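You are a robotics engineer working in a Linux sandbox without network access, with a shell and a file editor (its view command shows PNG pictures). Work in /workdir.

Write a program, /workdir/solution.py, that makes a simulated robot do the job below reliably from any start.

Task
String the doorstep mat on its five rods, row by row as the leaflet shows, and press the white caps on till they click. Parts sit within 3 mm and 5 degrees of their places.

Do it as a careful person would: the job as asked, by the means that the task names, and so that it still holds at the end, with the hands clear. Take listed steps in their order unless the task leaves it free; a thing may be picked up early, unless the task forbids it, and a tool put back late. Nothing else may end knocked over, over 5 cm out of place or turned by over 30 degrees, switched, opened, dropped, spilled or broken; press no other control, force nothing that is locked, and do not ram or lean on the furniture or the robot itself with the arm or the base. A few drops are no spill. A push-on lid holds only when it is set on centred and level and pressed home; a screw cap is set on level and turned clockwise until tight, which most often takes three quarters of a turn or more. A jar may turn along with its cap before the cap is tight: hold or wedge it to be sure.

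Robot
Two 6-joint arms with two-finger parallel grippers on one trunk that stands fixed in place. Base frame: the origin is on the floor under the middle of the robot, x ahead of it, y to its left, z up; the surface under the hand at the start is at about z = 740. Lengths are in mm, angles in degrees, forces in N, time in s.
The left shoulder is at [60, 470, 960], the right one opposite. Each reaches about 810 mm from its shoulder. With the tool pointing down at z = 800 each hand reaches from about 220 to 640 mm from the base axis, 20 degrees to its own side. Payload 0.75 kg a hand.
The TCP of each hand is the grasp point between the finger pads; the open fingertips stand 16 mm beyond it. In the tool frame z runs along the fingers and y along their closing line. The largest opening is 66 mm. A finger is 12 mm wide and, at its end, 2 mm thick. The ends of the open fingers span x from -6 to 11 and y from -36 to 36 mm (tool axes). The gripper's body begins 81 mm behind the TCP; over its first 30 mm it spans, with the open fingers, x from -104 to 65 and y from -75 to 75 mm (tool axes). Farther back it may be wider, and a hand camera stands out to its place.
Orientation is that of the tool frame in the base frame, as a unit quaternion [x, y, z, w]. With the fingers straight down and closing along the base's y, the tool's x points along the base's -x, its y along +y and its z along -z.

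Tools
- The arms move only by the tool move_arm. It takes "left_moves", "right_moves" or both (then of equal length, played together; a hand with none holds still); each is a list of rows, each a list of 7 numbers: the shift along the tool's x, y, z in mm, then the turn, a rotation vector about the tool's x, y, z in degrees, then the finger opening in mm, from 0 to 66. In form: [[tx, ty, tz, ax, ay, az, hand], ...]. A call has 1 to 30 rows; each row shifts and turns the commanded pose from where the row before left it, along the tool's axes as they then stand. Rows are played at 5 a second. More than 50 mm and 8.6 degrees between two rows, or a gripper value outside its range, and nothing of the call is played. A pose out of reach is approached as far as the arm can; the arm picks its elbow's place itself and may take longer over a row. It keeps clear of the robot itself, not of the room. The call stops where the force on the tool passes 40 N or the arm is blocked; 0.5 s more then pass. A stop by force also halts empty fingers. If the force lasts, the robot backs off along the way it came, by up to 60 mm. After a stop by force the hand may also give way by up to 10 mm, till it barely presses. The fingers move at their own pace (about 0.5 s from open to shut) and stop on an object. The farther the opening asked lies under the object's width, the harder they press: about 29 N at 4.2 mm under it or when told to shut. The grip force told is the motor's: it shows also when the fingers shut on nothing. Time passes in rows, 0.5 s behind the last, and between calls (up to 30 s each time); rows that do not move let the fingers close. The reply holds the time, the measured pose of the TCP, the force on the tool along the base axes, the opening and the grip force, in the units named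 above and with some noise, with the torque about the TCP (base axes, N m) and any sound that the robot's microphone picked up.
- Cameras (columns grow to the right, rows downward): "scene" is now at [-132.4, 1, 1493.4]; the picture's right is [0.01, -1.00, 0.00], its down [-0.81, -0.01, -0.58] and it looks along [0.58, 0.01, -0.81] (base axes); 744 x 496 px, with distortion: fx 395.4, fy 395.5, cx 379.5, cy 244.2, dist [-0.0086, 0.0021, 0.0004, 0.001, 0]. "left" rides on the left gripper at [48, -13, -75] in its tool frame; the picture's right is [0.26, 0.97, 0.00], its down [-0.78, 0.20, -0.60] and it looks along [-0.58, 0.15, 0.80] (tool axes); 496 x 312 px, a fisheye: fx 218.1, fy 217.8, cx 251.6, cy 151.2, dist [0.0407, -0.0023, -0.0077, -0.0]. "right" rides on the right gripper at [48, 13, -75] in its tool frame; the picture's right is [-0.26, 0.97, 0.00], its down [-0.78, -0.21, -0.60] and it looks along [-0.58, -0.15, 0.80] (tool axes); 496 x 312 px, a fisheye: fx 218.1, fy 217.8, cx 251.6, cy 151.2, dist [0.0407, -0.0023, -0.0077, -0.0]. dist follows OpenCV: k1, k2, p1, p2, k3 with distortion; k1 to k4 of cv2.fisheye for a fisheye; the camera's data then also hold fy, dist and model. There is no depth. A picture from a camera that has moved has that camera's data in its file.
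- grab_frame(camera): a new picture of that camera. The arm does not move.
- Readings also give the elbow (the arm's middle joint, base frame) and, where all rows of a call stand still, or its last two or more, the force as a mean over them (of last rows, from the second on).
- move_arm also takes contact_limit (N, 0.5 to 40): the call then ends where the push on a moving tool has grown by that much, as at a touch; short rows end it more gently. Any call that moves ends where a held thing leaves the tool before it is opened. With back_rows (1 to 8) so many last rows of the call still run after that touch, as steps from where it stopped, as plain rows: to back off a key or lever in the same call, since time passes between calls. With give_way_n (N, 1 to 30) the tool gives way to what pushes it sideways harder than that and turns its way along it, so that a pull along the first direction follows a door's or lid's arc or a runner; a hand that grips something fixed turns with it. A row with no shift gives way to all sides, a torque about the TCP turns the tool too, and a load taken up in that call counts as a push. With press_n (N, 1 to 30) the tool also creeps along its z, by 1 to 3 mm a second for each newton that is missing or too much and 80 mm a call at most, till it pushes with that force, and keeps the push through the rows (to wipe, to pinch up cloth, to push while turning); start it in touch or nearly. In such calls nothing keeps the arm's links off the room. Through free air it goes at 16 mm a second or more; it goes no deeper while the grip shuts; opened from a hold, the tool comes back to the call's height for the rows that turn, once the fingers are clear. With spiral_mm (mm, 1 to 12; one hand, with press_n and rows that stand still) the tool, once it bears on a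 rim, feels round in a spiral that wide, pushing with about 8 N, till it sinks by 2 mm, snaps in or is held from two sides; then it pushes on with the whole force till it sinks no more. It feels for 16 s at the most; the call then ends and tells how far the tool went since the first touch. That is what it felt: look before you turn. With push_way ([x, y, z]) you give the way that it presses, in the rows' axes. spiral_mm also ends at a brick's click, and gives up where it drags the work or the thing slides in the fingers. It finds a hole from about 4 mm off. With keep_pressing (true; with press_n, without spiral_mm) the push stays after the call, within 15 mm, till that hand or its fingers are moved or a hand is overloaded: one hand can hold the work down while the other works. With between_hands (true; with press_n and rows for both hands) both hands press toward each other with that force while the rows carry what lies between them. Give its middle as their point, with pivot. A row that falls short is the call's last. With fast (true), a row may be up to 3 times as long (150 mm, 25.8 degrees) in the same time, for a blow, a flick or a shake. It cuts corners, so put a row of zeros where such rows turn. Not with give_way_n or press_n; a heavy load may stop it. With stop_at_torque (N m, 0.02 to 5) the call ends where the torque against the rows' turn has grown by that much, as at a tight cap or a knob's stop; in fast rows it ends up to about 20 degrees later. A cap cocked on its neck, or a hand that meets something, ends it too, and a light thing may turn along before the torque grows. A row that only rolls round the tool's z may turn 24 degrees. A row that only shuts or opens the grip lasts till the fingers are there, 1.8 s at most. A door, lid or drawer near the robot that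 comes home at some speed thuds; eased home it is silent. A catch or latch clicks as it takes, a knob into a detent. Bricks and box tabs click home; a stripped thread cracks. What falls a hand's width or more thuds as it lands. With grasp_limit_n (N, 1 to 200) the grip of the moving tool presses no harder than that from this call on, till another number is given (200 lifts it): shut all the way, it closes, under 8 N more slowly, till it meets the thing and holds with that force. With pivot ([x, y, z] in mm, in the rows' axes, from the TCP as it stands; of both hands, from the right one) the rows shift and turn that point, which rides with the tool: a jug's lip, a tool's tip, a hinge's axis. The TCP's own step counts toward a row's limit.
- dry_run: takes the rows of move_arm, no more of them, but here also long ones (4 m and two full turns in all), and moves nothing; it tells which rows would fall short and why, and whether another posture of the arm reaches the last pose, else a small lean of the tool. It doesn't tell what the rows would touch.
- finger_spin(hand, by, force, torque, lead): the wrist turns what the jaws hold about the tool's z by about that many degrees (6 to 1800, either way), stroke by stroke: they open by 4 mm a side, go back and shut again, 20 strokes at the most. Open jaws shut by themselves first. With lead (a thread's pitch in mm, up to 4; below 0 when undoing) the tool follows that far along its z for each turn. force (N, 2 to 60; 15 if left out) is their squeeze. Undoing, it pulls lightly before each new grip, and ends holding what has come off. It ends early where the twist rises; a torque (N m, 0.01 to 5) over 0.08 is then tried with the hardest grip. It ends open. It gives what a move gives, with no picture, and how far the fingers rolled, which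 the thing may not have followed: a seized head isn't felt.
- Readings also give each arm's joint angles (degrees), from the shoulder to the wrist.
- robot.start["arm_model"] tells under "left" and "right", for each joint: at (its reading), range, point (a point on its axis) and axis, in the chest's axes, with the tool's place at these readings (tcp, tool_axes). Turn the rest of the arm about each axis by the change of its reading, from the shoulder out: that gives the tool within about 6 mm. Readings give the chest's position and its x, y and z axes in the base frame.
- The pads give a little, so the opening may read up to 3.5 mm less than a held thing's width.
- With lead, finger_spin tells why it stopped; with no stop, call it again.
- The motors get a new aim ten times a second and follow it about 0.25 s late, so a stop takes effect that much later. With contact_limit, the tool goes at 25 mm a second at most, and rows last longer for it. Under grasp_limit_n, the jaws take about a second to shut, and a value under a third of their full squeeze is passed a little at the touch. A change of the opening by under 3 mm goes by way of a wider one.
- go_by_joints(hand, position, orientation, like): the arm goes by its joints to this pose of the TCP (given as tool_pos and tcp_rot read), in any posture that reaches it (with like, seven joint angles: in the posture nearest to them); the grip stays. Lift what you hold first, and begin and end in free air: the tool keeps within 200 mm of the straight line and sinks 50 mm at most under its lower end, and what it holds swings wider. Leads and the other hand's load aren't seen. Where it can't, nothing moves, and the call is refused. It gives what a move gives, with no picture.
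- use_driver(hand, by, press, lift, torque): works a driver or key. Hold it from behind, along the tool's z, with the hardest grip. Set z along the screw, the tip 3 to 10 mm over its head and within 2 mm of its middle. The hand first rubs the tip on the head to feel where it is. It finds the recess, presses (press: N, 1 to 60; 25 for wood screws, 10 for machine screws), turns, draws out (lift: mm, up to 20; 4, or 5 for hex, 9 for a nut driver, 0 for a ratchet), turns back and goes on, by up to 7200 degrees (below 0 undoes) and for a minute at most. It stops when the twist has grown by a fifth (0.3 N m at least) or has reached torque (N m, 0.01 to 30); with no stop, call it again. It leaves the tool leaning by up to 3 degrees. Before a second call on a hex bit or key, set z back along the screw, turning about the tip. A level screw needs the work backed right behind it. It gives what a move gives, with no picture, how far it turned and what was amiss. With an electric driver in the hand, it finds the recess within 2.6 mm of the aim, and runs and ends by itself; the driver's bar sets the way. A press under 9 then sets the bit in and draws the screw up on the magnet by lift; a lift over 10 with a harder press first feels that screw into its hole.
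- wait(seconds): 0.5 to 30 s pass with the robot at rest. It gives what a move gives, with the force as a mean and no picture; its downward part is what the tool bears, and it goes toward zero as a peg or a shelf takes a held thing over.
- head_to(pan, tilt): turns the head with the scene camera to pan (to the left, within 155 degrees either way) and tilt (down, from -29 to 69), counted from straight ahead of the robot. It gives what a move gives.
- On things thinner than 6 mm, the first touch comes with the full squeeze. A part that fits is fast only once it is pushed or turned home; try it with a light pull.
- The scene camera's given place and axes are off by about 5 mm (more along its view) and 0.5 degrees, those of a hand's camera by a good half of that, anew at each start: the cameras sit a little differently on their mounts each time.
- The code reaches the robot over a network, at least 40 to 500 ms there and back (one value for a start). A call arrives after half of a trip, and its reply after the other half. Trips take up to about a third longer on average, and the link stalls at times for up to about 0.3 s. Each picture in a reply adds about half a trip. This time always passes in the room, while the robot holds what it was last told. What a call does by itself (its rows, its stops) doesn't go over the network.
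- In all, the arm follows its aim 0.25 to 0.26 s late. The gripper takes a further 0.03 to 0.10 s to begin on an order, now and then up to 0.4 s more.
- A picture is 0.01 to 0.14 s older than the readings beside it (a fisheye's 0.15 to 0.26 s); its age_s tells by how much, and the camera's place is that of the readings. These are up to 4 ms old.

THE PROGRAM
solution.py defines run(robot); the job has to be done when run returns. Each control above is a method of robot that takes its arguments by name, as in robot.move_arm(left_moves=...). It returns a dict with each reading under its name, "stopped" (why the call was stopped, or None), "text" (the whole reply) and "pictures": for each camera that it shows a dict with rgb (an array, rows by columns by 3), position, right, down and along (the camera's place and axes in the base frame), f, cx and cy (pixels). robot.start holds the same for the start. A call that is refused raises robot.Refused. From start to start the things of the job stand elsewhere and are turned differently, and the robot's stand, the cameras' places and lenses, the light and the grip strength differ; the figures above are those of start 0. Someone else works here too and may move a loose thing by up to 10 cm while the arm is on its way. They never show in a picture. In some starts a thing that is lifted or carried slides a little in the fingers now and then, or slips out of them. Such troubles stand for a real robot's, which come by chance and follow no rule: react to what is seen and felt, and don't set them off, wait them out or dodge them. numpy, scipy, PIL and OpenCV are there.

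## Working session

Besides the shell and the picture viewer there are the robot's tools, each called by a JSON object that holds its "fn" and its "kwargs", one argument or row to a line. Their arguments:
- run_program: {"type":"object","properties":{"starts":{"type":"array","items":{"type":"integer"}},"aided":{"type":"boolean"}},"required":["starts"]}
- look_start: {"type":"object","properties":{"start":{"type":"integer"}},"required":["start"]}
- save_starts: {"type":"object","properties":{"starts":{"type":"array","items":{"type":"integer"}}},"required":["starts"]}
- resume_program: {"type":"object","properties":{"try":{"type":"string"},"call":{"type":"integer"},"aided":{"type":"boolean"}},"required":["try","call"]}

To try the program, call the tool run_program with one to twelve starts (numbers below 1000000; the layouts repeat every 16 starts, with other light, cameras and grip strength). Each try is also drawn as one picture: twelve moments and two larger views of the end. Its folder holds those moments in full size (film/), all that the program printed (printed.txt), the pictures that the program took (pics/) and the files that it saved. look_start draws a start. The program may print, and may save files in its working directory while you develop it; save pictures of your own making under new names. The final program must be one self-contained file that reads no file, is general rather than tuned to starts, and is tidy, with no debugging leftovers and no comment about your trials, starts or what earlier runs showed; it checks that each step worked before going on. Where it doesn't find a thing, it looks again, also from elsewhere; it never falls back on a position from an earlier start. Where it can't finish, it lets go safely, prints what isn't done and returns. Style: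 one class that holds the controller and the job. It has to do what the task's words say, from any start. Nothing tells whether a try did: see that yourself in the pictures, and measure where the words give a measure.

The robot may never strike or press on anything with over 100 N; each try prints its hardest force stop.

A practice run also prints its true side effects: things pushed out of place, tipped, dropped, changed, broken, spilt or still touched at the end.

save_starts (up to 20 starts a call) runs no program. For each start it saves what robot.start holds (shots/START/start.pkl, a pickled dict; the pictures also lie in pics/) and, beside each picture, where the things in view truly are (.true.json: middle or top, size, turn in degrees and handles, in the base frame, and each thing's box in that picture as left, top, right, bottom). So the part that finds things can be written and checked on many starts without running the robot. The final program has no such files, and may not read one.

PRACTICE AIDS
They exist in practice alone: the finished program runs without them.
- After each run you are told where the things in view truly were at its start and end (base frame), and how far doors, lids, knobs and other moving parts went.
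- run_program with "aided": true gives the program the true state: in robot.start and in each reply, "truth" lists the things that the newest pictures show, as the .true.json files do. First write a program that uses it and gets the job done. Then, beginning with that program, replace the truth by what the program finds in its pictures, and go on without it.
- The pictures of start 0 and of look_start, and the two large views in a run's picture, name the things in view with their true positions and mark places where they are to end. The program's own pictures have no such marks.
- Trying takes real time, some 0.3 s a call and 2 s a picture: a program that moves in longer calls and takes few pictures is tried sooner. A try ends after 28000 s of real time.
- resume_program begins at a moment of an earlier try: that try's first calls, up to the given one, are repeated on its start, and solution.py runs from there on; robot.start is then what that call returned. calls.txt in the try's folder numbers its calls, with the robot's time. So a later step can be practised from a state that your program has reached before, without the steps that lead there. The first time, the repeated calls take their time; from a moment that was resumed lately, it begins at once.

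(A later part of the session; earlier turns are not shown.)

{"fn": "run_program", "kwargs": {
  "starts": [52,58,48,49,51,59],
  "aided": true
}}

```text
start 52: the program ran to its end; ended at 130 s after 79 calls; force stops 0; side effects: none; picture: runs/015_start52/film.png
truly, at the start (base frame, mm): black mat link middle [352.0, 414.0, 764.0], turned -88.0 degrees; black mat link middle [444.0, 511.0, 762.0], turned 38.0 degrees; round spacer middle [525.0, 225.0, 764.0], turned -21.0 degrees; red mat link middle [435.0, -231.0, 764.0], turned -99.0 degrees; red mat link middle [527.0, -157.0, 764.0], turned 93.0 degrees; round spacer middle [548.0, 532.0, 755.0], turned -109.0 degrees; black mat link middle [736.0, 323.0, 764.0], turned -70.0 degrees; black mat link middle [612.0, 348.0, 764.0], turned -100.0 degrees; round spacer middle [363.0, 303.0, 764.0], turned -175.0 degrees; red mat link middle [666.0, -262.0, 764.0], turned 13.0 degrees; red mat link middle [363.0, -313.0, 764.0], turned 82.0 degrees; round spacer middle [484.0, 315.0, 764.0], turned 132.0 degrees; long edge strip middle [403.0, 75.0, 760.0], turned -109.0 degrees; rod cap middle [512.0, -512.0, 749.0], turned -173.0 degrees; rod cap middle [507.0, -384.0, 758.0], turned -145.0 degrees; rod cap middle [548.0, -344.0, 758.0], turned -63.0 degrees
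truly, at the end (base frame, mm): black mat link middle [352.0, 414.0, 764.0], turned -88.0 degrees; black mat link middle [444.0, 511.0, 762.0], turned 38.0 degrees; round spacer middle [525.0, 225.0, 764.0], turned -21.0 degrees; red mat link middle [435.0, -231.0, 764.0], turned -99.0 degrees; red mat link middle [527.0, -157.0, 764.0], turned 93.0 degrees; round spacer middle [548.0, 532.0, 755.0], turned -109.0 degrees; black mat link middle [736.0, 323.0, 764.0], turned -70.0 degrees; black mat link middle [612.0, 348.0, 764.0], turned -100.0 degrees; round spacer middle [363.0, 303.0, 764.0], turned -175.0 degrees; red mat link middle [666.0, -262.0, 764.0], turned 13.0 degrees; red mat link middle [363.0, -313.0, 764.0], turned 82.0 degrees; round spacer middle [484.0, 315.0, 764.0], turned 132.0 degrees; long edge strip middle [403.0, 75.0, 760.0], turned -109.0 degrees; rod cap middle [512.0, -512.0, 749.0], turned -173.0 degrees; rod cap middle [507.0, -384.0, 758.0], turned -145.0 degrees; rod cap middle [548.0, -344.0, 758.0], turned -63.0 degrees
                                               ~~~~~~^~~
TypeError: unsupported operand type(s) for /: 'list' and 'int'

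filled 0 setbacks 0 cpu 11

start 58: the program ran to its end; ended at 238 s after 104 calls; force stops 0; side effects: none; picture: runs/015_start58/film.png
truly, at the start (base frame, mm): black mat link middle [464.0, -21.0, 764.0], turned -53.0 degrees; black mat link middle [674.0, 371.0, 764.0], turned -29.0 degrees; round spacer middle [452.0, 278.0, 764.0], turned 115.0 degrees; red mat link middle [344.0, -360.0, 764.0], turned -107.0 degrees; red mat link middle [524.0, -481.0, 764.0], turned 151.0 degrees; round spacer middle [444.0, 91.0, 764.0], turned -33.0 degrees; black mat link middle [488.0, 114.0, 764.0], turned -90.0 degrees; black mat link middle [518.0, 481.0, 752.0], turned -5.0 degrees; round spacer middle [469.0, 338.0, 764.0], turned 167.0 degrees; red mat link middle [452.0, -181.0, 764.0], turned -116.0 degrees; red mat link middle [649.0, -486.0, 764.0], turned 52.0 degrees; round spacer middle [348.0, 352.0, 764.0], turned -95.0 degrees; long edge strip middle [331.0, 32.0, 760.0], turned 82.0 degrees; rod cap middle [285.0, -341.0, 753.0], turned -12.0 degrees; rod cap middle [425.0, -347.0, 758.0], turned -48.0 degrees; rod cap middle [450.0, -283.0, 758.0], turned 73.0 degrees
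truly, at the end (base frame, mm): black mat link middle [464.0, -21.0, 764.0], turned -53.0 degrees; black mat link middle [674.0, 371.0, 764.0], turned -29.0 degrees; round spacer middle [452.0, 278.0, 764.0], turned 115.0 degrees; red mat link middle [344.0, -360.0, 764.0], turned -107.0 degrees; red mat link middle [524.0, -481.0, 764.0], turned 151.0 degrees; round spacer middle [444.0, 91.0, 764.0], turned -33.0 degrees; black mat link middle [488.0, 114.0, 764.0], turned -90.0 degrees; black mat link middle [518.0, 481.0, 752.0], turned -5.0 degrees; round spacer middle [469.0, 338.0, 764.0], turned 167.0 degrees; red mat link middle [452.0, -181.0, 764.0], turned -116.0 degrees; red mat link middle [649.0, -486.0, 764.0], turned 52.0 degrees; round spacer middle [348.0, 352.0, 764.0], turned -95.0 degrees; long edge strip middle [331.0, 32.0, 760.0], turned 82.0 degrees; rod cap middle [285.0, -341.0, 753.0], turned -12.0 degrees; rod cap middle [425.0, -347.0, 758.0], turned -48.0 degrees; rod cap middle [450.0, -283.0, 758.0], turned 73.0 degrees
                                               ~~~~~~^~~
TypeError: unsupported operand type(s) for /: 'list' and 'int'

filled 0 setbacks 0 cpu 47

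start 48: the program ran to its end; ended at 136 s after 79 calls; force stops 0; side effects: none; picture: runs/015_start48/film.png
truly, at the start (base frame, mm): black mat link middle [392.0, 174.0, 764.0], turned -12.0 degrees; black mat link middle [345.0, 262.0, 764.0], turned -40.0 degrees; round spacer middle [358.0, 472.0, 755.0], turned -46.0 degrees; red mat link middle [313.0, -248.0, 764.0], turned -118.0 degrees; red mat link middle [665.0, -311.0, 764.0], turned -67.0 degrees; round spacer middle [556.0, 247.0, 764.0], turned -109.0 degrees; black mat link middle [569.0, 305.0, 764.0], turned 13.0 degrees; black mat link middle [687.0, 262.0, 764.0], turned -53.0 degrees; round spacer middle [562.0, 466.0, 755.0], turned 136.0 degrees; red mat link middle [357.0, -45.0, 764.0], turned 119.0 degrees; red mat link middle [543.0, -387.0, 764.0], turned 42.0 degrees; round spacer middle [598.0, 413.0, 764.0], turned -80.0 degrees; long edge strip middle [481.0, 13.0, 760.0], turned 88.0 degrees; rod cap middle [336.0, -469.0, 758.0], turned -17.0 degrees; rod cap middle [441.0, -391.0, 758.0], turned 74.0 degrees; rod cap middle [443.0, -508.0, 749.0], turned 115.0 degrees
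truly, at the end (base frame, mm): black mat link middle [392.0, 174.0, 764.0], turned -12.0 degrees; black mat link middle [345.0, 262.0, 764.0], turned -40.0 degrees; round spacer middle [358.0, 472.0, 755.0], turned -46.0 degrees; red mat link middle [313.0, -248.0, 764.0], turned -118.0 degrees; red mat link middle [665.0, -311.0, 764.0], turned -67.0 degrees; round spacer middle [556.0, 247.0, 764.0], turned -109.0 degrees; black mat link middle [569.0, 305.0, 764.0], turned 13.0 degrees; black mat link middle [687.0, 262.0, 764.0], turned -53.0 degrees; round spacer middle [562.0, 466.0, 755.0], turned 136.0 degrees; red mat link middle [357.0, -45.0, 764.0], turned 119.0 degrees; red mat link middle [543.0, -387.0, 764.0], turned 42.0 degrees; round spacer middle [598.0, 413.0, 764.0], turned -80.0 degrees; long edge strip middle [481.0, 13.0, 760.0], turned 88.0 degrees; rod cap middle [336.0, -469.0, 758.0], turned -17.0 degrees; rod cap middle [441.0, -391.0, 758.0], turned 74.0 degrees; rod cap middle [443.0, -508.0, 749.0], turned 115.0 degrees
                                               ~~~~~~^~~
TypeError: unsupported operand type(s) for /: 'list' and 'int'

filled 0 setbacks 0 cpu 11

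start 49: the program ran to its end; ended at 123 s after 79 calls; force stops 0; side effects: none; picture: runs/015_start49/film.png
truly, at the start (base frame, mm): black mat link middle [317.0, 414.0, 764.0], turned -60.0 degrees; black mat link middle [486.0, 463.0, 762.0], turned 48.0 degrees; round spacer middle [575.0, 446.0, 764.0], turned 36.0 degrees; red mat link middle [348.0, -236.0, 764.0], turned 86.0 degrees; red mat link middle [511.0, -496.0, 762.0], turned -95.0 degrees; round spacer middle [680.0, 303.0, 764.0], turned 32.0 degrees; black mat link middle [488.0, 205.0, 764.0], turned -89.0 degrees; black mat link middle [531.0, 298.0, 764.0], turned 95.0 degrees; round spacer middle [681.0, 237.0, 764.0], turned -25.0 degrees; red mat link middle [614.0, -179.0, 764.0], turned 88.0 degrees; red mat link middle [476.0, -197.0, 764.0], turned 144.0 degrees; round spacer middle [351.0, 178.0, 764.0], turned 131.0 degrees; long edge strip middle [434.0, 110.0, 760.0], turned 93.0 degrees; rod cap middle [334.0, -386.0, 758.0], turned 61.0 degrees; rod cap middle [473.0, -311.0, 758.0], turned -74.0 degrees; rod cap middle [527.0, -343.0, 758.0], turned 89.0 degrees
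truly, at the end (base frame, mm): black mat link middle [317.0, 414.0, 764.0], turned -60.0 degrees; black mat link middle [486.0, 463.0, 762.0], turned 48.0 degrees; round spacer middle [575.0, 446.0, 764.0], turned 36.0 degrees; red mat link middle [348.0, -236.0, 764.0], turned 86.0 degrees; red mat link middle [511.0, -496.0, 762.0], turned -95.0 degrees; round spacer middle [680.0, 303.0, 764.0], turned 32.0 degrees; black mat link middle [488.0, 205.0, 764.0], turned -89.0 degrees; black mat link middle [531.0, 298.0, 764.0], turned 95.0 degrees; round spacer middle [681.0, 237.0, 764.0], turned -25.0 degrees; red mat link middle [614.0, -179.0, 764.0], turned 88.0 degrees; red mat link middle [476.0, -197.0, 764.0], turned 144.0 degrees; round spacer middle [351.0, 178.0, 764.0], turned 131.0 degrees; long edge strip middle [434.0, 110.0, 760.0], turned 93.0 degrees; rod cap middle [334.0, -386.0, 758.0], turned 61.0 degrees; rod cap middle [473.0, -311.0, 758.0], turned -74.0 degrees; rod cap middle [527.0, -343.0, 758.0], turned 89.0 degrees
                                               ~~~~~~^~~
TypeError: unsupported operand type(s) for /: 'list' and 'int'

filled 0 setbacks 0 cpu 16

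start 51: the program ran to its end; ended at 121 s after 79 calls; force stops 0; side effects: none; picture: runs/015_start51/film.png
truly, at the start (base frame, mm): black mat link middle [349.0, 488.0, 755.0], turned -171.0 degrees; black mat link middle [633.0, 292.0, 764.0], turned -95.0 degrees; round spacer middle [421.0, 169.0, 764.0], turned 37.0 degrees; red mat link middle [451.0, -499.0, 761.0], turned 34.0 degrees; red mat link middle [436.0, -302.0, 764.0], turned -90.0 degrees; round spacer middle [377.0, 156.0, 764.0], turned 166.0 degrees; black mat link middle [394.0, 257.0, 764.0], turned 178.0 degrees; black mat link middle [551.0, 441.0, 764.0], turned -162.0 degrees; round spacer middle [442.0, 322.0, 764.0], turned 175.0 degrees; red mat link middle [669.0, -446.0, 764.0], turned -76.0 degrees; red mat link middle [303.0, -366.0, 764.0], turned 91.0 degrees; round spacer middle [498.0, 145.0, 764.0], turned 157.0 degrees; long edge strip middle [413.0, -69.0, 760.0], turned 67.0 degrees; rod cap middle [401.0, -256.0, 758.0], turned -176.0 degrees; rod cap middle [440.0, -404.0, 758.0], turned 177.0 degrees; rod cap middle [476.0, -407.0, 758.0], turned -90.0 degrees
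truly, at the end (base frame, mm): black mat link middle [349.0, 488.0, 755.0], turned -171.0 degrees; black mat link middle [633.0, 292.0, 764.0], turned -95.0 degrees; round spacer middle [421.0, 169.0, 764.0], turned 37.0 degrees; red mat link middle [451.0, -499.0, 761.0], turned 34.0 degrees; red mat link middle [436.0, -302.0, 764.0], turned -90.0 degrees; round spacer middle [377.0, 156.0, 764.0], turned 166.0 degrees; black mat link middle [394.0, 257.0, 764.0], turned 178.0 degrees; black mat link middle [551.0, 441.0, 764.0], turned -162.0 degrees; round spacer middle [442.0, 322.0, 764.0], turned 175.0 degrees; red mat link middle [669.0, -446.0, 764.0], turned -76.0 degrees; red mat link middle [303.0, -366.0, 764.0], turned 91.0 degrees; round spacer middle [498.0, 145.0, 764.0], turned 157.0 degrees; long edge strip middle [413.0, -69.0, 760.0], turned 67.0 degrees; rod cap middle [401.0, -256.0, 758.0], turned -176.0 degrees; rod cap middle [440.0, -404.0, 758.0], turned 177.0 degrees; rod cap middle [476.0, -407.0, 758.0], turned -90.0 degrees
                                               ~~~~~~^~~
TypeError: unsupported operand type(s) for /: 'list' and 'int'

filled 0 setbacks 0 cpu 12

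start 59: the program ran to its end; ended at 130 s after 79 calls; force stops 0; side effects: none; picture: runs/015_start59/film.png
truly, at the start (base frame, mm): black mat link middle [395.0, 429.0, 764.0], turned 161.0 degrees; black mat link middle [322.0, -16.0, 764.0], turned 62.0 degrees; round spacer middle [323.0, 280.0, 764.0], turned -42.0 degrees; red mat link middle [345.0, -241.0, 764.0], turned -119.0 degrees; red mat link middle [453.0, -235.0, 764.0], turned 74.0 degrees; round spacer middle [392.0, 272.0, 764.0], turned 78.0 degrees; black mat link middle [628.0, 445.0, 764.0], turned -157.0 degrees; black mat link middle [494.0, 312.0, 764.0], turned -15.0 degrees; round spacer middle [356.0, 190.0, 764.0], turned -18.0 degrees; red mat link middle [506.0, -302.0, 764.0], turned -90.0 degrees; red mat link middle [671.0, -310.0, 764.0], turned 3.0 degrees; round spacer middle [646.0, 335.0, 764.0], turned -106.0 degrees; long edge strip middle [443.0, 62.0, 760.0], turned -91.0 degrees; rod cap middle [285.0, -483.0, 750.0], turned 120.0 degrees; rod cap middle [363.0, -370.0, 758.0], turned -50.0 degrees; rod cap middle [453.0, -471.0, 758.0], turned 141.0 degrees
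truly, at the end (base frame, mm): black mat link middle [395.0, 429.0, 764.0], turned 161.0 degrees; black mat link middle [322.0, -16.0, 764.0], turned 62.0 degrees; round spacer middle [323.0, 280.0, 764.0], turned -42.0 degrees; red mat link middle [345.0, -241.0, 764.0], turned -119.0 degrees; red mat link middle [453.0, -235.0, 764.0], turned 74.0 degrees; round spacer middle [392.0, 272.0, 764.0], turned 78.0 degrees; black mat link middle [628.0, 445.0, 764.0], turned -157.0 degrees; black mat link middle [494.0, 312.0, 764.0], turned -15.0 degrees; round spacer middle [356.0, 190.0, 764.0], turned -18.0 degrees; red mat link middle [506.0, -302.0, 764.0], turned -90.0 degrees; red mat link middle [671.0, -310.0, 764.0], turned 3.0 degrees; round spacer middle [646.0, 335.0, 764.0], turned -106.0 degrees; long edge strip middle [443.0, 62.0, 760.0], turned -91.0 degrees; rod cap middle [285.0, -483.0, 750.0], turned 120.0 degrees; rod cap middle [363.0, -370.0, 758.0], turned -50.0 degrees; rod cap middle [453.0, -471.0, 758.0], turned 141.0 degrees
                                               ~~~~~~^~~
TypeError: unsupported operand type(s) for /: 'list' and 'int'

filled 0 setbacks 0 cpu 11
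```

```bash
cd /workdir/dev; tail -20 ../runs/015_start52/printed.txt; cat src/3_vision.py src/4_find.py
```

```text
                                               ~~~~~~^~~
TypeError: unsupported operand type(s) for /: 'list' and 'int'

filled 0 setbacks 0 cpu 11

# ---------------------------------------------------------------- cameras

def camera_pose(picture):
    pose = shift(*picture['position'])
    axes = np.transpose([picture['right'], picture['down'], picture['along']])
    pose[:3, :3] = Rotation.from_matrix(axes).as_matrix()
    return pose


def make_view(picture, owner):
    """A picture with what is needed to measure in it; its owner is an arm or the head."""
    view = Record(owner=owner, told=camera_pose(picture), rgb=np.asarray(picture['rgb']),
                  focal=np.array([picture['f'], picture.get('fy', picture['f'])]),
                  centre=np.array([picture['cx'], picture['cy']]),
                  lens=picture.get('dist', np.zeros(5)), fisheye=picture.get('model') == 'fisheye', colours=None)
    view.smooth = cv2.GaussianBlur(view.rgb.astype(np.float32), (0, 0), 0.7)
    view.linear = cv2.GaussianBlur((view.rgb.astype(np.float32) / 255) ** 2.2, (0, 0), 0.7)
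    view.on_hand = owner.name != 'scene'
    if view.on_hand:
        view.joints = sharpen(owner, owner.joints, view.told @ inv(owner.mount))
        view.fingers = fingers(owner.width)
    place_view(view)
    return view


def true_camera(view, error):
    if not view.on_hand:
        return nudge(view.told, error)
    return arm_frames(view.owner, view.joints, error)[-1] @ nudge(view.owner.mount, error[SEAT])


def place_view(view):
    """Brings the view's pose up to date with what is known of its owner's errors."""
    view.pose = true_camera(view, view.owner.error)
    view.eye = view.pose[:3, 3]
    if view.on_hand:
        view.tool = arm_frames(view.owner, view.joints, view.owner.error)[-1]


def project(view, points):
    local = (points - view.eye) @ view.pose[:3, :3]
    k = view.lens
    if view.fisheye:
        angle = np.arctan2(norm(local[..., :2], axis=-1, keepdims=True), local[..., 2:])
        flat = unit(local[..., :2]) * angle * np.polyval([*k[3::-1], 1], np.minimum(angle ** 2, 2))
    else:
        flat = np.clip(local[..., :2] / np.maximum(local[..., 2:], 1), -2, 2)
        square = (flat ** 2).sum(-1, keepdims=True)
        skew = np.array([k[3], k[2]])
        flat = flat * (np.polyval([k[4], k[1], k[0], 1], square) + 2 * (flat @ skew)[..., None]) + square * skew
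    return flat * view.focal + view.centre


def visible(view, points, margin=1.0):
    """Which points lie in the picture and not behind the camera's own fingers."""
    pixels = project(view, points)
    size = np.array(view.rgb.shape[1::-1])
    seen = np.all((pixels > 3) & (pixels < size - 4), axis=-1)
    if view.on_hand:
        seen &= norm(pixels - view.centre, axis=-1) < 0.47 * size[0]
        to_tool = inv(view.tool)
        for finger in view.fingers:
            seen[seen] = ~screened(finger, carry(to_tool, view.eye), carry(to_tool, points[seen]), margin)
    return seen


def sample(image, pixels):
    """The image's values at a two-dimensional array of pixels."""
    return cv2.remap(image, pixels.astype(np.float32), None, cv2.INTER_LINEAR, borderMode=cv2.BORDER_REPLICATE)


# ---------------------------------------------------------------- measuring poses by their edges

def loop_samples(loop, eye, count):
    """Points on a closed line, evenly spread as seen from the eye, and the line's directions there."""
    legs = np.roll(loop, -1, axis=0) - loop
    sights = unit(loop - eye)
    run = np.r_[0, np.cumsum(norm(np.roll(sights, -1, axis=0) - sights, axis=1))]
    at = np.interp((np.arange(count) + 0.5) * run[-1] / count, run, np.arange(len(run)))
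    leg = at.astype(int)
    return loop[leg] + legs[leg] * (at - leg)[:, None], unit(legs[leg])


def model_edges(shape, eye):
    """Points and directions of the edges that a part or the jig shows to the eye, in its own frame."""
    if shape is JIG:
        edges = [loop_samples(JIG.rim, eye, 100)]
        for place, side in product(ROD_PLACES, (-1, 1)):
            if norm(eye - [place, 0, ROD_LENGTH]) < 250:
                flank = place * X + side * ROD_RADIUS * unit(np.cross(Z, eye - place * X))
                heights = np.arange(10, ROD_LENGTH - 14, 6)
                edges.append((flank + np.outer(heights, Z), np.tile(Z, (len(heights), 1))))
    else:
        ahead = unit(-eye)
        across = unit(np.cross(ahead, [0.3, 0.5, 0.8]))
        rays = (shape.corners - eye) @ np.transpose([across, np.cross(ahead, across), ahead])
        flat = 1000 * rays[:, :2] / np.maximum(rays[:, 2:], 1)
        outline = shape.corners[cv2.convexHull(flat.astype(np.float32), returnPoints=False)[:, 0]]
        count = 24 + int(shape.length / 4)
        edges = [loop_samples(outline, eye, count)]
        for rim in shape.ends:
            level = rim[0, 2]
            if eye[2] / level > 1:
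                edges.append(loop_samples(rim, eye, count))
                if shape.colour != 'white' or level < 0:
                    edges += [loop_samples(ring(HOLE, HOLE, HOLE / 2, level) + place * X, eye, 16)
                              for place in shape.holes]
    return (np.vstack(column) for column in zip(*edges))


def common_offsets(clearness, offsets, slope, radius):
    """Where each edge lies at the one shift of the whole model that brings the most of them onto edges."""
    ways = slope @ np.linalg.eigh(slope.T @ slope)[1][:, 1:] / np.median(norm(slope, axis=1))
    shifts = np.array(list(product(np.arange(-radius, radius + 1), repeat=2)))
    tried = shifts @ ways.T
    columns = np.clip(np.rint((tried - offsets[0]) * 2).astype(int), 0, len(offsets) - 1)
    scores = clearness[np.arange(len(slope)), columns].sum(1)
    return tried[np.argmax(scores * (1 - 0.1 * (norm(shifts, axis=1) / radius) ** 2))]


def match_edges(view, shape, pose, radius):
    """Seeks each of the model's edges within so many pixels.

    Gives the normal equations for the step that brings the pose onto the edges found, a score
    from 0 to 1 for how well the pose fits as it is, and the evidence: how much it explains.
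    """
    points, directions = model_edges(shape, carry(inv(pose), view.eye))
    points, directions = carry(pose, points), directions @ pose[:3, :3].T
    seen = visible(view, points)
    if seen.sum() < 16:
        return Record(matrix=np.zeros((6, 6)), vector=np.zeros(6), score=0.0, evidence=0.0)
    points, directions = points[seen], directions[seen]
    pixels = project(view, points)
    motion = (project(view, points[:, None] + 0.1 * np.eye(3)) - pixels[:, None]) / 0.1
    along = unit(np.einsum('ni,nij->nj', directions, motion))
    normal = along @ [[0, 1], [-1, 0]]
    slope = np.einsum('nij,nj->ni', motion, normal)

    radius = radius if view.on_hand else min(radius, 4)
    offsets = np.arange(-radius - 2, radius + 2.1, 0.5)
    grid = pixels[:, None] + offsets[:, None] * normal[:, None]
    profile = sum(sample(view.linear, grid + side * along[:, None]) for side in (-1, 0, 1)) / 3
    level = (profile[:, 2:] + profile[:, :-2]).mean(2) / 4 + profile.mean((1, 2))[:, None] / 2
    contrast = norm(profile[:, 2:] - profile[:, :-2], axis=2) / (level + 0.01)
    before, middle, after, offsets = contrast[:, :-2], contrast[:, 1:-1], contrast[:, 2:], offsets[2:-2]
    agreed = np.zeros(len(points))
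    if radius > 3:
        agreed = common_offsets(middle / (middle + 0.5), offsets, slope, radius)
    window = 1.5 + radius / 4
    peaks = middle * ((middle >= before) & (middle > after))
    choice = np.argmax(np.sqrt(peaks) * np.exp(-((offsets - agreed[:, None]) / window) ** 2), axis=1)
    best = np.arange(len(points)), choice
    vertex = (after - before)[best] / np.maximum((2 * middle - before - after)[best], 1e-6)
    miss = offsets[choice] + 0.25 * np.clip(vertex, -1, 1)
    clear = peaks[best] ** 2 / (peaks[best] ** 2 + 0.15 ** 2)

    scatter = 0.4 ** 2 + (0.25 * norm(slope, axis=1)) ** 2
    trust = clear / (1 + (miss - agreed) ** 2 / (scatter + (window / 2.5) ** 2)) ** 2
    crowding = np.exp(-cdist(pixels, pixels, 'sqeuclidean') / 25).sum(1)
    weight = trust * min(1, 2 * trust.mean()) ** 2 / (2 * scatter * np.maximum(crowding, 2))
    rows = np.c_[slope, np.radians(np.cross(points - pose[:3, 3], slope))]
    hits = clear * np.exp(-miss ** 2 / (4 * scatter))
    return Record(matrix=rows.T @ (rows * weight[:, None]), vector=rows.T @ (weight * miss),
                  score=hits.sum() / (len(hits) + 4), evidence=((hits - 0.3) / crowding).sum())


def firmness(spread, frame=np.eye(4)):
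    """How firmly a pose is known (its inverse covariance), from its spread along a frame's axes."""
    axes = np.kron(np.eye(2), frame[:3, :3])
    return axes @ np.diag(1 / np.square(spread)) @ axes.T


def fit_pose(views, shape, expected, firm, start=None, radii=(12, 8, 5, 4, 3, 2, 2, 2)):
    """Lets a pose settle on the edges in the views, held to the expected one as firmly as given.

    Views from different places may disagree by up to a millimetre, so each has a slip of its own.
    """
    pose, slips = expected if start is None else start, np.zeros((len(views), 3))
    slip_firm = np.clip(norm(views[0].eye - views[-1].eye) / 100, 0.01, 0.8) ** -2
    links = [np.c_[np.eye(6), np.kron(own, np.eye(6, 3))] for own in np.eye(len(views))]
    for radius in radii:
        matches = [match_edges(view, shape, shift(*slip) @ pose, radius) for view, slip in zip(views, slips)]
        matrix = block_diag(firm, slip_firm * np.eye(slips.size))
        vector = np.r_[firm @ step_between(pose, expected), -slip_firm * slips.ravel()]
        for link, match in zip(links, matches):
            matrix, vector = matrix + link.T @ match.matrix @ link, vector + link.T @ match.vector
        step = np.linalg.solve(matrix, vector)
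        pose, slips = nudge(pose, step[:6]), slips + step[6:].reshape(-1, 3)
    return Record(pose=pose, seen=[shift(*slip) @ pose for slip in slips], scores=[match.score for match in matches],
                  evidence=sum(match.evidence for match in matches))


def adjust(views, things, radii):
    """Fits the errors of arms and head and the poses of the things to all views at once."""
    owners = list({view.owner.name: view.owner for view in views}.values())
    ends = np.cumsum([len(owner.error) for owner in owners] + [6] * len(things))
    spans = np.split(np.arange(ends[-1]), ends[:-1])
    for view in views:
        place_view(view)
    for radius in radii:
        matrix, vector = np.zeros((ends[-1], ends[-1])), np.zeros(ends[-1])
        for owner, span in zip(owners, spans):
            matrix[span, span], vector[span] = 1 / owner.spread ** 2, -owner.error / owner.spread ** 2
            for view in [view for view in views if view.owner is owner]:
                effect = np.transpose([step_between(view.pose, true_camera(view, owner.error + 0.01 * change)) / 0.01
                                       for change in np.eye(len(span))])
                for thing, own in zip(things, spans[len(owners):]):
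                    lever = thing.pose[:3, 3] - view.eye
                    if view.on_hand and norm(lever) > 420:
                        continue
                    match = match_edges(view, thing.shape, thing.pose, radius)
                    swing = np.radians(np.cross(effect[3:].T, lever)).T
                    link = np.c_[-np.vstack([effect[:3] + swing, effect[3:]]), np.eye(6)]
                    both = np.r_[span, own]
                    matrix[np.ix_(both, both)] += link.T @ match.matrix @ link
                    vector[both] += link.T @ match.vector
        for thing, own in zip(things, spans[len(owners):]):
            matrix[np.ix_(own, own)] += thing.firm
            vector[own] += thing.firm @ step_between(thing.pose, thing.expected)
        step = np.linalg.solve(matrix, vector)
        for owner, span in zip(owners, spans):
            owner.error = owner.error + step[span]
        for thing, own in zip(things, spans[len(owners):]):
            thing.pose = nudge(thing.pose, step[own])
        for view in views:
            place_view(view)


# ---------------------------------------------------------------- finding parts by their colours

CELL = 2.5
PLAN_LEVEL = 763.0


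def ramp(values, zero, one):
    return np.clip((values - zero) / (one - zero), 0, 1)


def level_grid(xs, ys, z):
    return np.stack(np.meshgrid(xs, ys, [z]), axis=-1)[:, :, 0].astype(float)


def wood_tint(views, points):
    """The logarithm of the colour that a camera gives to these points of the wooden board."""
    colours = [sample(view.smooth, project(view, points))[visible(view, points, 5)] for view in views]
    logs = np.log(np.vstack(colours) + 4)
    return np.median(logs - logs.mean(1, keepdims=True), axis=0)


def colour_maps(image, tint, window):
    """How well each pixel fits each colour; dark and light are judged within a window."""
    red, green, blue = np.moveaxis(np.log(image + 4) - np.float32(tint), -1, 0)
    light = (red + green + blue) / 3
    light -= cv2.medianBlur((light * 44).astype(np.uint8), window) / 44
    warm, lime = red - green, green - blue
    grey = ramp(lime, -0.08, -0.2) * ramp(warm, 0.1, 0) * ramp(warm, -0.45, -0.35)
    return {'red': ramp(warm - np.maximum(lime, 0) / 2, 0.25, 0.45),
            'yellow': ramp(lime, 0.12, 0.3) * ramp(abs(warm - lime / 10), 0.3, 0.2) * ramp(light + 2 * lime, 0, 0.3),
            'green': ramp(warm, -0.4, -0.5),
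            'black': np.maximum(grey * ramp(light, -0.05, -0.3), ramp(light, -0.7, -1.2) * ramp(abs(warm), 0.45, 0.3)),
            'white': grey * ramp(light, 0, 0.2),
            'grey': grey}


def stencil(shape, yaw):
    """Weights that reward a part's colour on its footprint and punish it all around."""
    half = int((shape.length / 2 + 26) / CELL)
    cells = np.arange(-half, half + 1) * CELL
    local = carry(turn('z', -yaw), level_grid(cells, cells, 0))[..., :2]
    local[..., 0] = np.maximum(abs(local[..., 0]) - (shape.length - shape.width) / 2, 0)
    beyond = norm(local, axis=-1) - shape.width / 2
    inner, outer = ramp(beyond, 1, -5), ramp(abs(beyond - 16), 9, 3)
    return (inner / inner.sum() - outer / outer.sum()).astype(np.float32)


def colour_peaks(plan, grid, shape, count):
    """The likeliest upright poses of a part in a plan view of its colour, with their scores."""
    yaws = [0] if shape.round else np.arange(0, 180, 1000 / shape.length)
    scores = np.array([cv2.filter2D(plan, -1, stencil(shape, yaw),
                                    borderType=cv2.BORDER_CONSTANT) for yaw in yaws])
    best = scores.max(0)
    peaks = np.argwhere((best == ndimage.maximum_filter(best, 9)) & (best > 0.2))
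    peaks = sorted(map(tuple, peaks), key=lambda peak: -best[peak])[:count]
    return [(best[peak], shift(*grid[peak]) @ turn('z', yaws[scores[:, peak[0], peak[1]].argmax()]))
            for peak in peaks]


def find_jig(view):
    """The jig's pose: of the green bars in the view, the one with the leaflet standing behind it."""
    grid = level_grid(np.arange(300, 900, CELL), np.arange(-600, 600, CELL), JIG_TOP - 4)
    plan = colour_maps(sample(view.smooth, project(view, grid)), view.owner.tint, 41)['green']
    grey = colour_maps(view.smooth, view.owner.tint, 41)['grey']
    paper = level_grid(np.arange(-200, 201, 10), [-108], -16)
    best = Record(score=0.3, pose=None)
    for score, pose in colour_peaks(plan * visible(view, grid), grid, SHAPES['edge strip'], 6):
        pose = shift(z=4) @ pose
        on_paper, before_paper = (sample(grey, project(view, carry(pose, paper + ahead * Y))).mean() for ahead in (0, 45))
        if score * (on_paper - before_paper / 2) > best.score:
            best = Record(score=score * (on_paper - before_paper / 2), pose=pose)
    return None if best.pose is None else fit_pose([view], JIG, best.pose, firmness([5, 5, 0.1, 0.1, 0.1, 3])).pose


def spine(part):
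    """Points along the middle of a part."""
    half = (part.shape.length - part.shape.width) / 2
    return carry(part.pose, np.outer(np.linspace(-half, half, 1 + int(half / 4)), X))


def core(part):
    """Points throughout a part, short of its surface."""
    return (spine(part)[:, None] + np.array(box(*[(-6, 0, 6)] * 3)) @ part.pose[:3, :3].T).reshape(-1, 3)


def gap(part, other):
    """The clear distance between two parts, seen from above."""
    apart = norm(spine(part)[:, None, :2] - spine(other)[:, :2], axis=-1).min()
    return apart - (part.shape.width + other.shape.width) / 2


def heading(direction):
    return np.degrees(np.arctan2(direction[1], direction[0]))


def colour_share(view, shape, pose):
    """How much of a part's colour the view shows where the part would be, and how much around it."""
    if view.colours is None:
        view.colours = colour_maps(view.smooth, view.owner.tint, 199 if view.on_hand else 61)
    plan = view.colours['grey' if shape.colour == 'white' else shape.colour]
    inner = core(Record(shape=shape, pose=pose))
    outer = shape.skin[::3] * (1 + 14 / np.ptp(shape.corners, axis=0))
    outer = carry(pose, outer[~screened(shape, carry(inv(pose), view.eye), outer, 2)])
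    shares = []
    for points in (inner, outer):
        points = points[visible(view, points, 4)]
        shares.append(sample(plan, project(view, points)[None]).mean() if len(points) else 0.0)
    return shares


def hole_fit(view, shape, pose):
    """From -1 to 1, how well the end that a cap turns to the view shows a hole or none, as it should."""
    facing = unit(carry(inv(pose), view.eye))[2]
    points = carry(pose, np.array([ring(2 * r, 2 * r, r, np.sign(facing) * shape.height / 2) for r in (1, 2.2, 6.3)]))
    if abs(facing) < 0.35 or not visible(view, points).all():
        return 0
    light = np.log(sample(view.smooth, project(view, points))[..., 0] + 4)
    return np.sign(facing) * (1 - 2 * ramp(np.percentile(light[2], 30) - light[:2].min(), 0.05, 0.17))


def measure_loose(views, shape, places, jig, effort=0):
    """The pose of a part that lies near one of these places; with more effort, less usual poses are tried."""
    def settled(start, level):
        depths = inset(BOARD, jig, carry(start, shape.corners))
        start = rested(shape, start, jig, 9 if level else 2)
        level = level and (depths.min() > 3 or depths.max() < -3)
        fit = fit_pose(views, shape, start, firmness([8, 8, 0.7, 0.5, 0.5, 12] if level else [8, 8, 1.5, 12, 12, 12]))
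        fit.share, around = np.mean([colour_share(view, shape, fit.pose) for view in views], axis=0)
        fit.upright = level and fit.pose[2, 2] > 0.99
        unsupported = max(hover(shape, fit.pose, jig, -4), -hover(shape, fit.pose, jig, 4))
        fit.merit = fit.evidence + 15 * (fit.share - around) - np.clip(unsupported, 1, 6)
        fit.merit += 2 * level + fit.upright / 2
        if shape.colour == 'white':
            fit.merit += 1.5 * sum(hole_fit(view, shape, pose) for view, pose in zip(views, fit.seen))
        return fit

    stances = [np.eye(4)]
    if not shape.round:
        stances = [shift(slide) @ turn('x', roll) for slide in ((0, -12, 12) if effort else [0]) for roll in (0, 90)]
    elif effort:
        stances += [turn('z', yaw) @ turn('x', 90) for yaw in range(0, 360, 30)]
        stances += [turn('x', 180)] * (shape.colour == 'white')
    fits = [settled(place @ stance, True) for place in places for stance in stances]
    random = np.random.default_rng(0)
    for _ in range(2 * effort):
        fits = sorted(fits, key=lambda fit: -fit.merit)[:3]
        if fits[0].upright and min(fits[0].scores) > 0.62:
            break
        for fit, size in product(fits[:], (0.3, 0.3, 0.5, 0.5, 1, 1, 1, 1)):
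            step = size * random.normal(size=6) * ([4, 4, 4, 40, 40, 0] if shape.round else [10, 6, 6, 25, 8, 8])
            fits.append(settled(fit.pose @ nudge(np.eye(4), step), False))
        place = shift(*fits[0].pose[:3, 3]) @ turn('z', heading(fits[0].pose[:3, 0]))
        fits += [settled(shift(*random.normal(size=2) * (3 if shape.round else 9)) @ place @ stance, True)
                 for stance in 3 * stances[:2] + stances]
    return max(fits, key=lambda fit: fit.merit)


def likely_places(view, jig, shape, grid, mat_height, count):
    """Where on a level grid the view shows a part's colour in its shape, with a score for each place."""
    plan = colour_maps(sample(view.smooth, project(view, grid)), view.owner.tint, 41)[shape.colour]
    clear = visible(view, grid, 3) & (unit(view.eye - grid)[..., 2] > 0.4)
    clear &= inset(TABLE, jig, grid) > (-10 if shape.colour in ('white', 'yellow') else 8)
    for body in (LEAFLET, solid(box((-176, 176), (-14, 14), (-16, mat_height + 2)))):
        clear &= ~screened(body, carry(inv(jig), view.eye), carry(inv(jig), grid), 2)
    return colour_peaks(plan * clear, grid, shape, count)


def find_parts(view, jig, kinds, mat_height):
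    """The loose parts of these kinds that a view shows, each with a score; some may overlap."""
    corners = carry(jig, np.array(box(*TABLE.T, [0])))
    grid = level_grid(*(np.arange(corners[:, i].min() - 20, corners[:, i].max(), CELL) for i in (0, 1)), PLAN_LEVEL)
    found = []
    for kind in kinds:
        for score, place in likely_places(view, jig, SHAPES[kind], grid, mat_height, 12):
            fit = measure_loose([view], SHAPES[kind], [place], jig)
            found.append(Record(kind=kind, shape=SHAPES[kind], pose=fit.pose, score=score * fit.scores[0] ** 2))
    return found


def measure_again(views, part, jig, mat_height):
    """The pose of a part that was seen before, from views at close range."""
    x, y = part.pose[:2, 3]
    span = np.arange(-70 - part.shape.length / 2, 70 + part.shape.length / 2, CELL)
    places = [shift(x, y) @ turn('z', heading(part.pose[:3, 0]))]
    for view in views:
        peaks = likely_places(view, jig, part.shape, level_grid(x + span, y + span, PLAN_LEVEL), mat_height, 3)
        places += [place for _, place in peaks if norm(place[:2, 3] - (x, y)) < (18 if part.shape.round else 40)]
    return measure_loose(views, part.shape, places, jig, len(views))


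def rough_errors(arm, views, parts):
    """The arm's errors, roughly: those that put the parts on their own colours in all its views."""
    free = np.r_[np.arange(6), 12, 13, 14]
    tests = []
    for view in views:
        maps = colour_maps(view.smooth, arm.tint, 99)
        for colour in ('red', 'yellow', 'green', 'black'):
            points = np.vstack([spine(part)[::3] for part in parts if part.shape.colour == colour] + [view.eye + Z])
            points = points[visible(view, points, 8) & (norm(points - view.eye, axis=1) < 450)]
            if len(points):
                plan = cv2.GaussianBlur(maps[colour], (0, 0), 5) - cv2.GaussianBlur(maps[colour], (0, 0), 20)
                pixels, motion = project(view, points), []
                for change in np.eye(len(arm.error))[free]:
                    moved = Record(**vars(view))
                    moved.pose = true_camera(view, arm.error + change)
                    moved.eye = moved.pose[:3, 3]
                    motion.append(project(moved, points) - pixels)
                tests.append((plan * (3 if colour == 'yellow' else 1), pixels, np.array(motion)))
    random = np.random.default_rng(0)
    guesses = random.normal(size=(20000, len(free))) * arm.spread[free]
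    for _ in range(12):
        scores = sum(sample(plan, pixels + np.tensordot(guesses, motion, 1)).sum(1) for plan, pixels, motion in tests)
        scores -= 0.1 * ((guesses / arm.spread[free]) ** 2).sum(1)
        best = guesses[np.argsort(-scores)[:100]]
        guesses = random.choice(best, 3000) + random.multivariate_normal(np.zeros(len(free)), np.cov(best.T) / 2, 3000)
    error = arm.error.copy()
    error[free] += best.mean(0)
    return error



def measure_gripped(view, shape, hold):
    """The pose of a part between the fingers, where it may have sunk or swung from the given hold."""
    pinch = view.tool @ shift(2, 0, 8) @ turn('y', heading(-view.tool[2, [2, 0]]))
    expected = view.tool @ hold

    def slide_of(pose):
        return step_between(np.eye(4), inv(pinch) @ pose @ inv(expected) @ pinch)

    def settled(pose, aside, down, swing, spread=3):
        start = pinch @ shift(aside, 0, down) @ turn('y', swing) @ inv(pinch) @ pose
        between = pinch @ nudge(np.eye(4), slide_of(start) * [1, 0, 1, 0, 1, 0]) @ inv(pinch) @ expected
        at_pinch = np.eye(6)
        at_pinch[:3, 3:] = np.radians(np.cross(np.eye(3), pinch[:3, 3] - start[:3, 3])).T
        firm = firmness([0.8 if shape.round else spread, 0.7, spread, 0.7, 2 * spread, 0.7], pinch)
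        fit = fit_pose([view], shape, between, at_pinch.T @ firm @ at_pinch, start)
        slide = slide_of(fit.pose)
        fit.merit = fit.evidence - np.log1p(norm(slide) ** 2 / 9) / 2 - min(abs(slide[0]), 5) * shape.round
        return fit

    def improved(best):
        sight = carry(inv(pinch), view.eye)[[0, 2]]
        for _ in range(4):
            fits = [settled(best.pose, *near * unit(sight), swing) for near, swing in product((-4, 0, 4), (-5, 0, 5))]
            if max(fit.merit for fit in fits) < best.merit + 0.5:
                break
            best = max(fits, key=lambda fit: fit.merit)
        return best

    first = settled(expected, 0, 0, 0, 1.5)
    if first.scores[0] > 0.55 and norm(slide_of(first.pose)) < 2:
        return first
    fits = [improved(first)]
    if fits[0].scores[0] < 0.68:
        far = [settled(expected, *slide) for slide in product((-6, 0, 6), (-6, 0, 6, 13), range(-32, 33, 8))]
        fits += [improved(fit) for fit in sorted(far, key=lambda fit: -fit.merit)[:3]]
    return max(fits, key=lambda fit: fit.merit + 0.5 * (fit is fits[0]))
```

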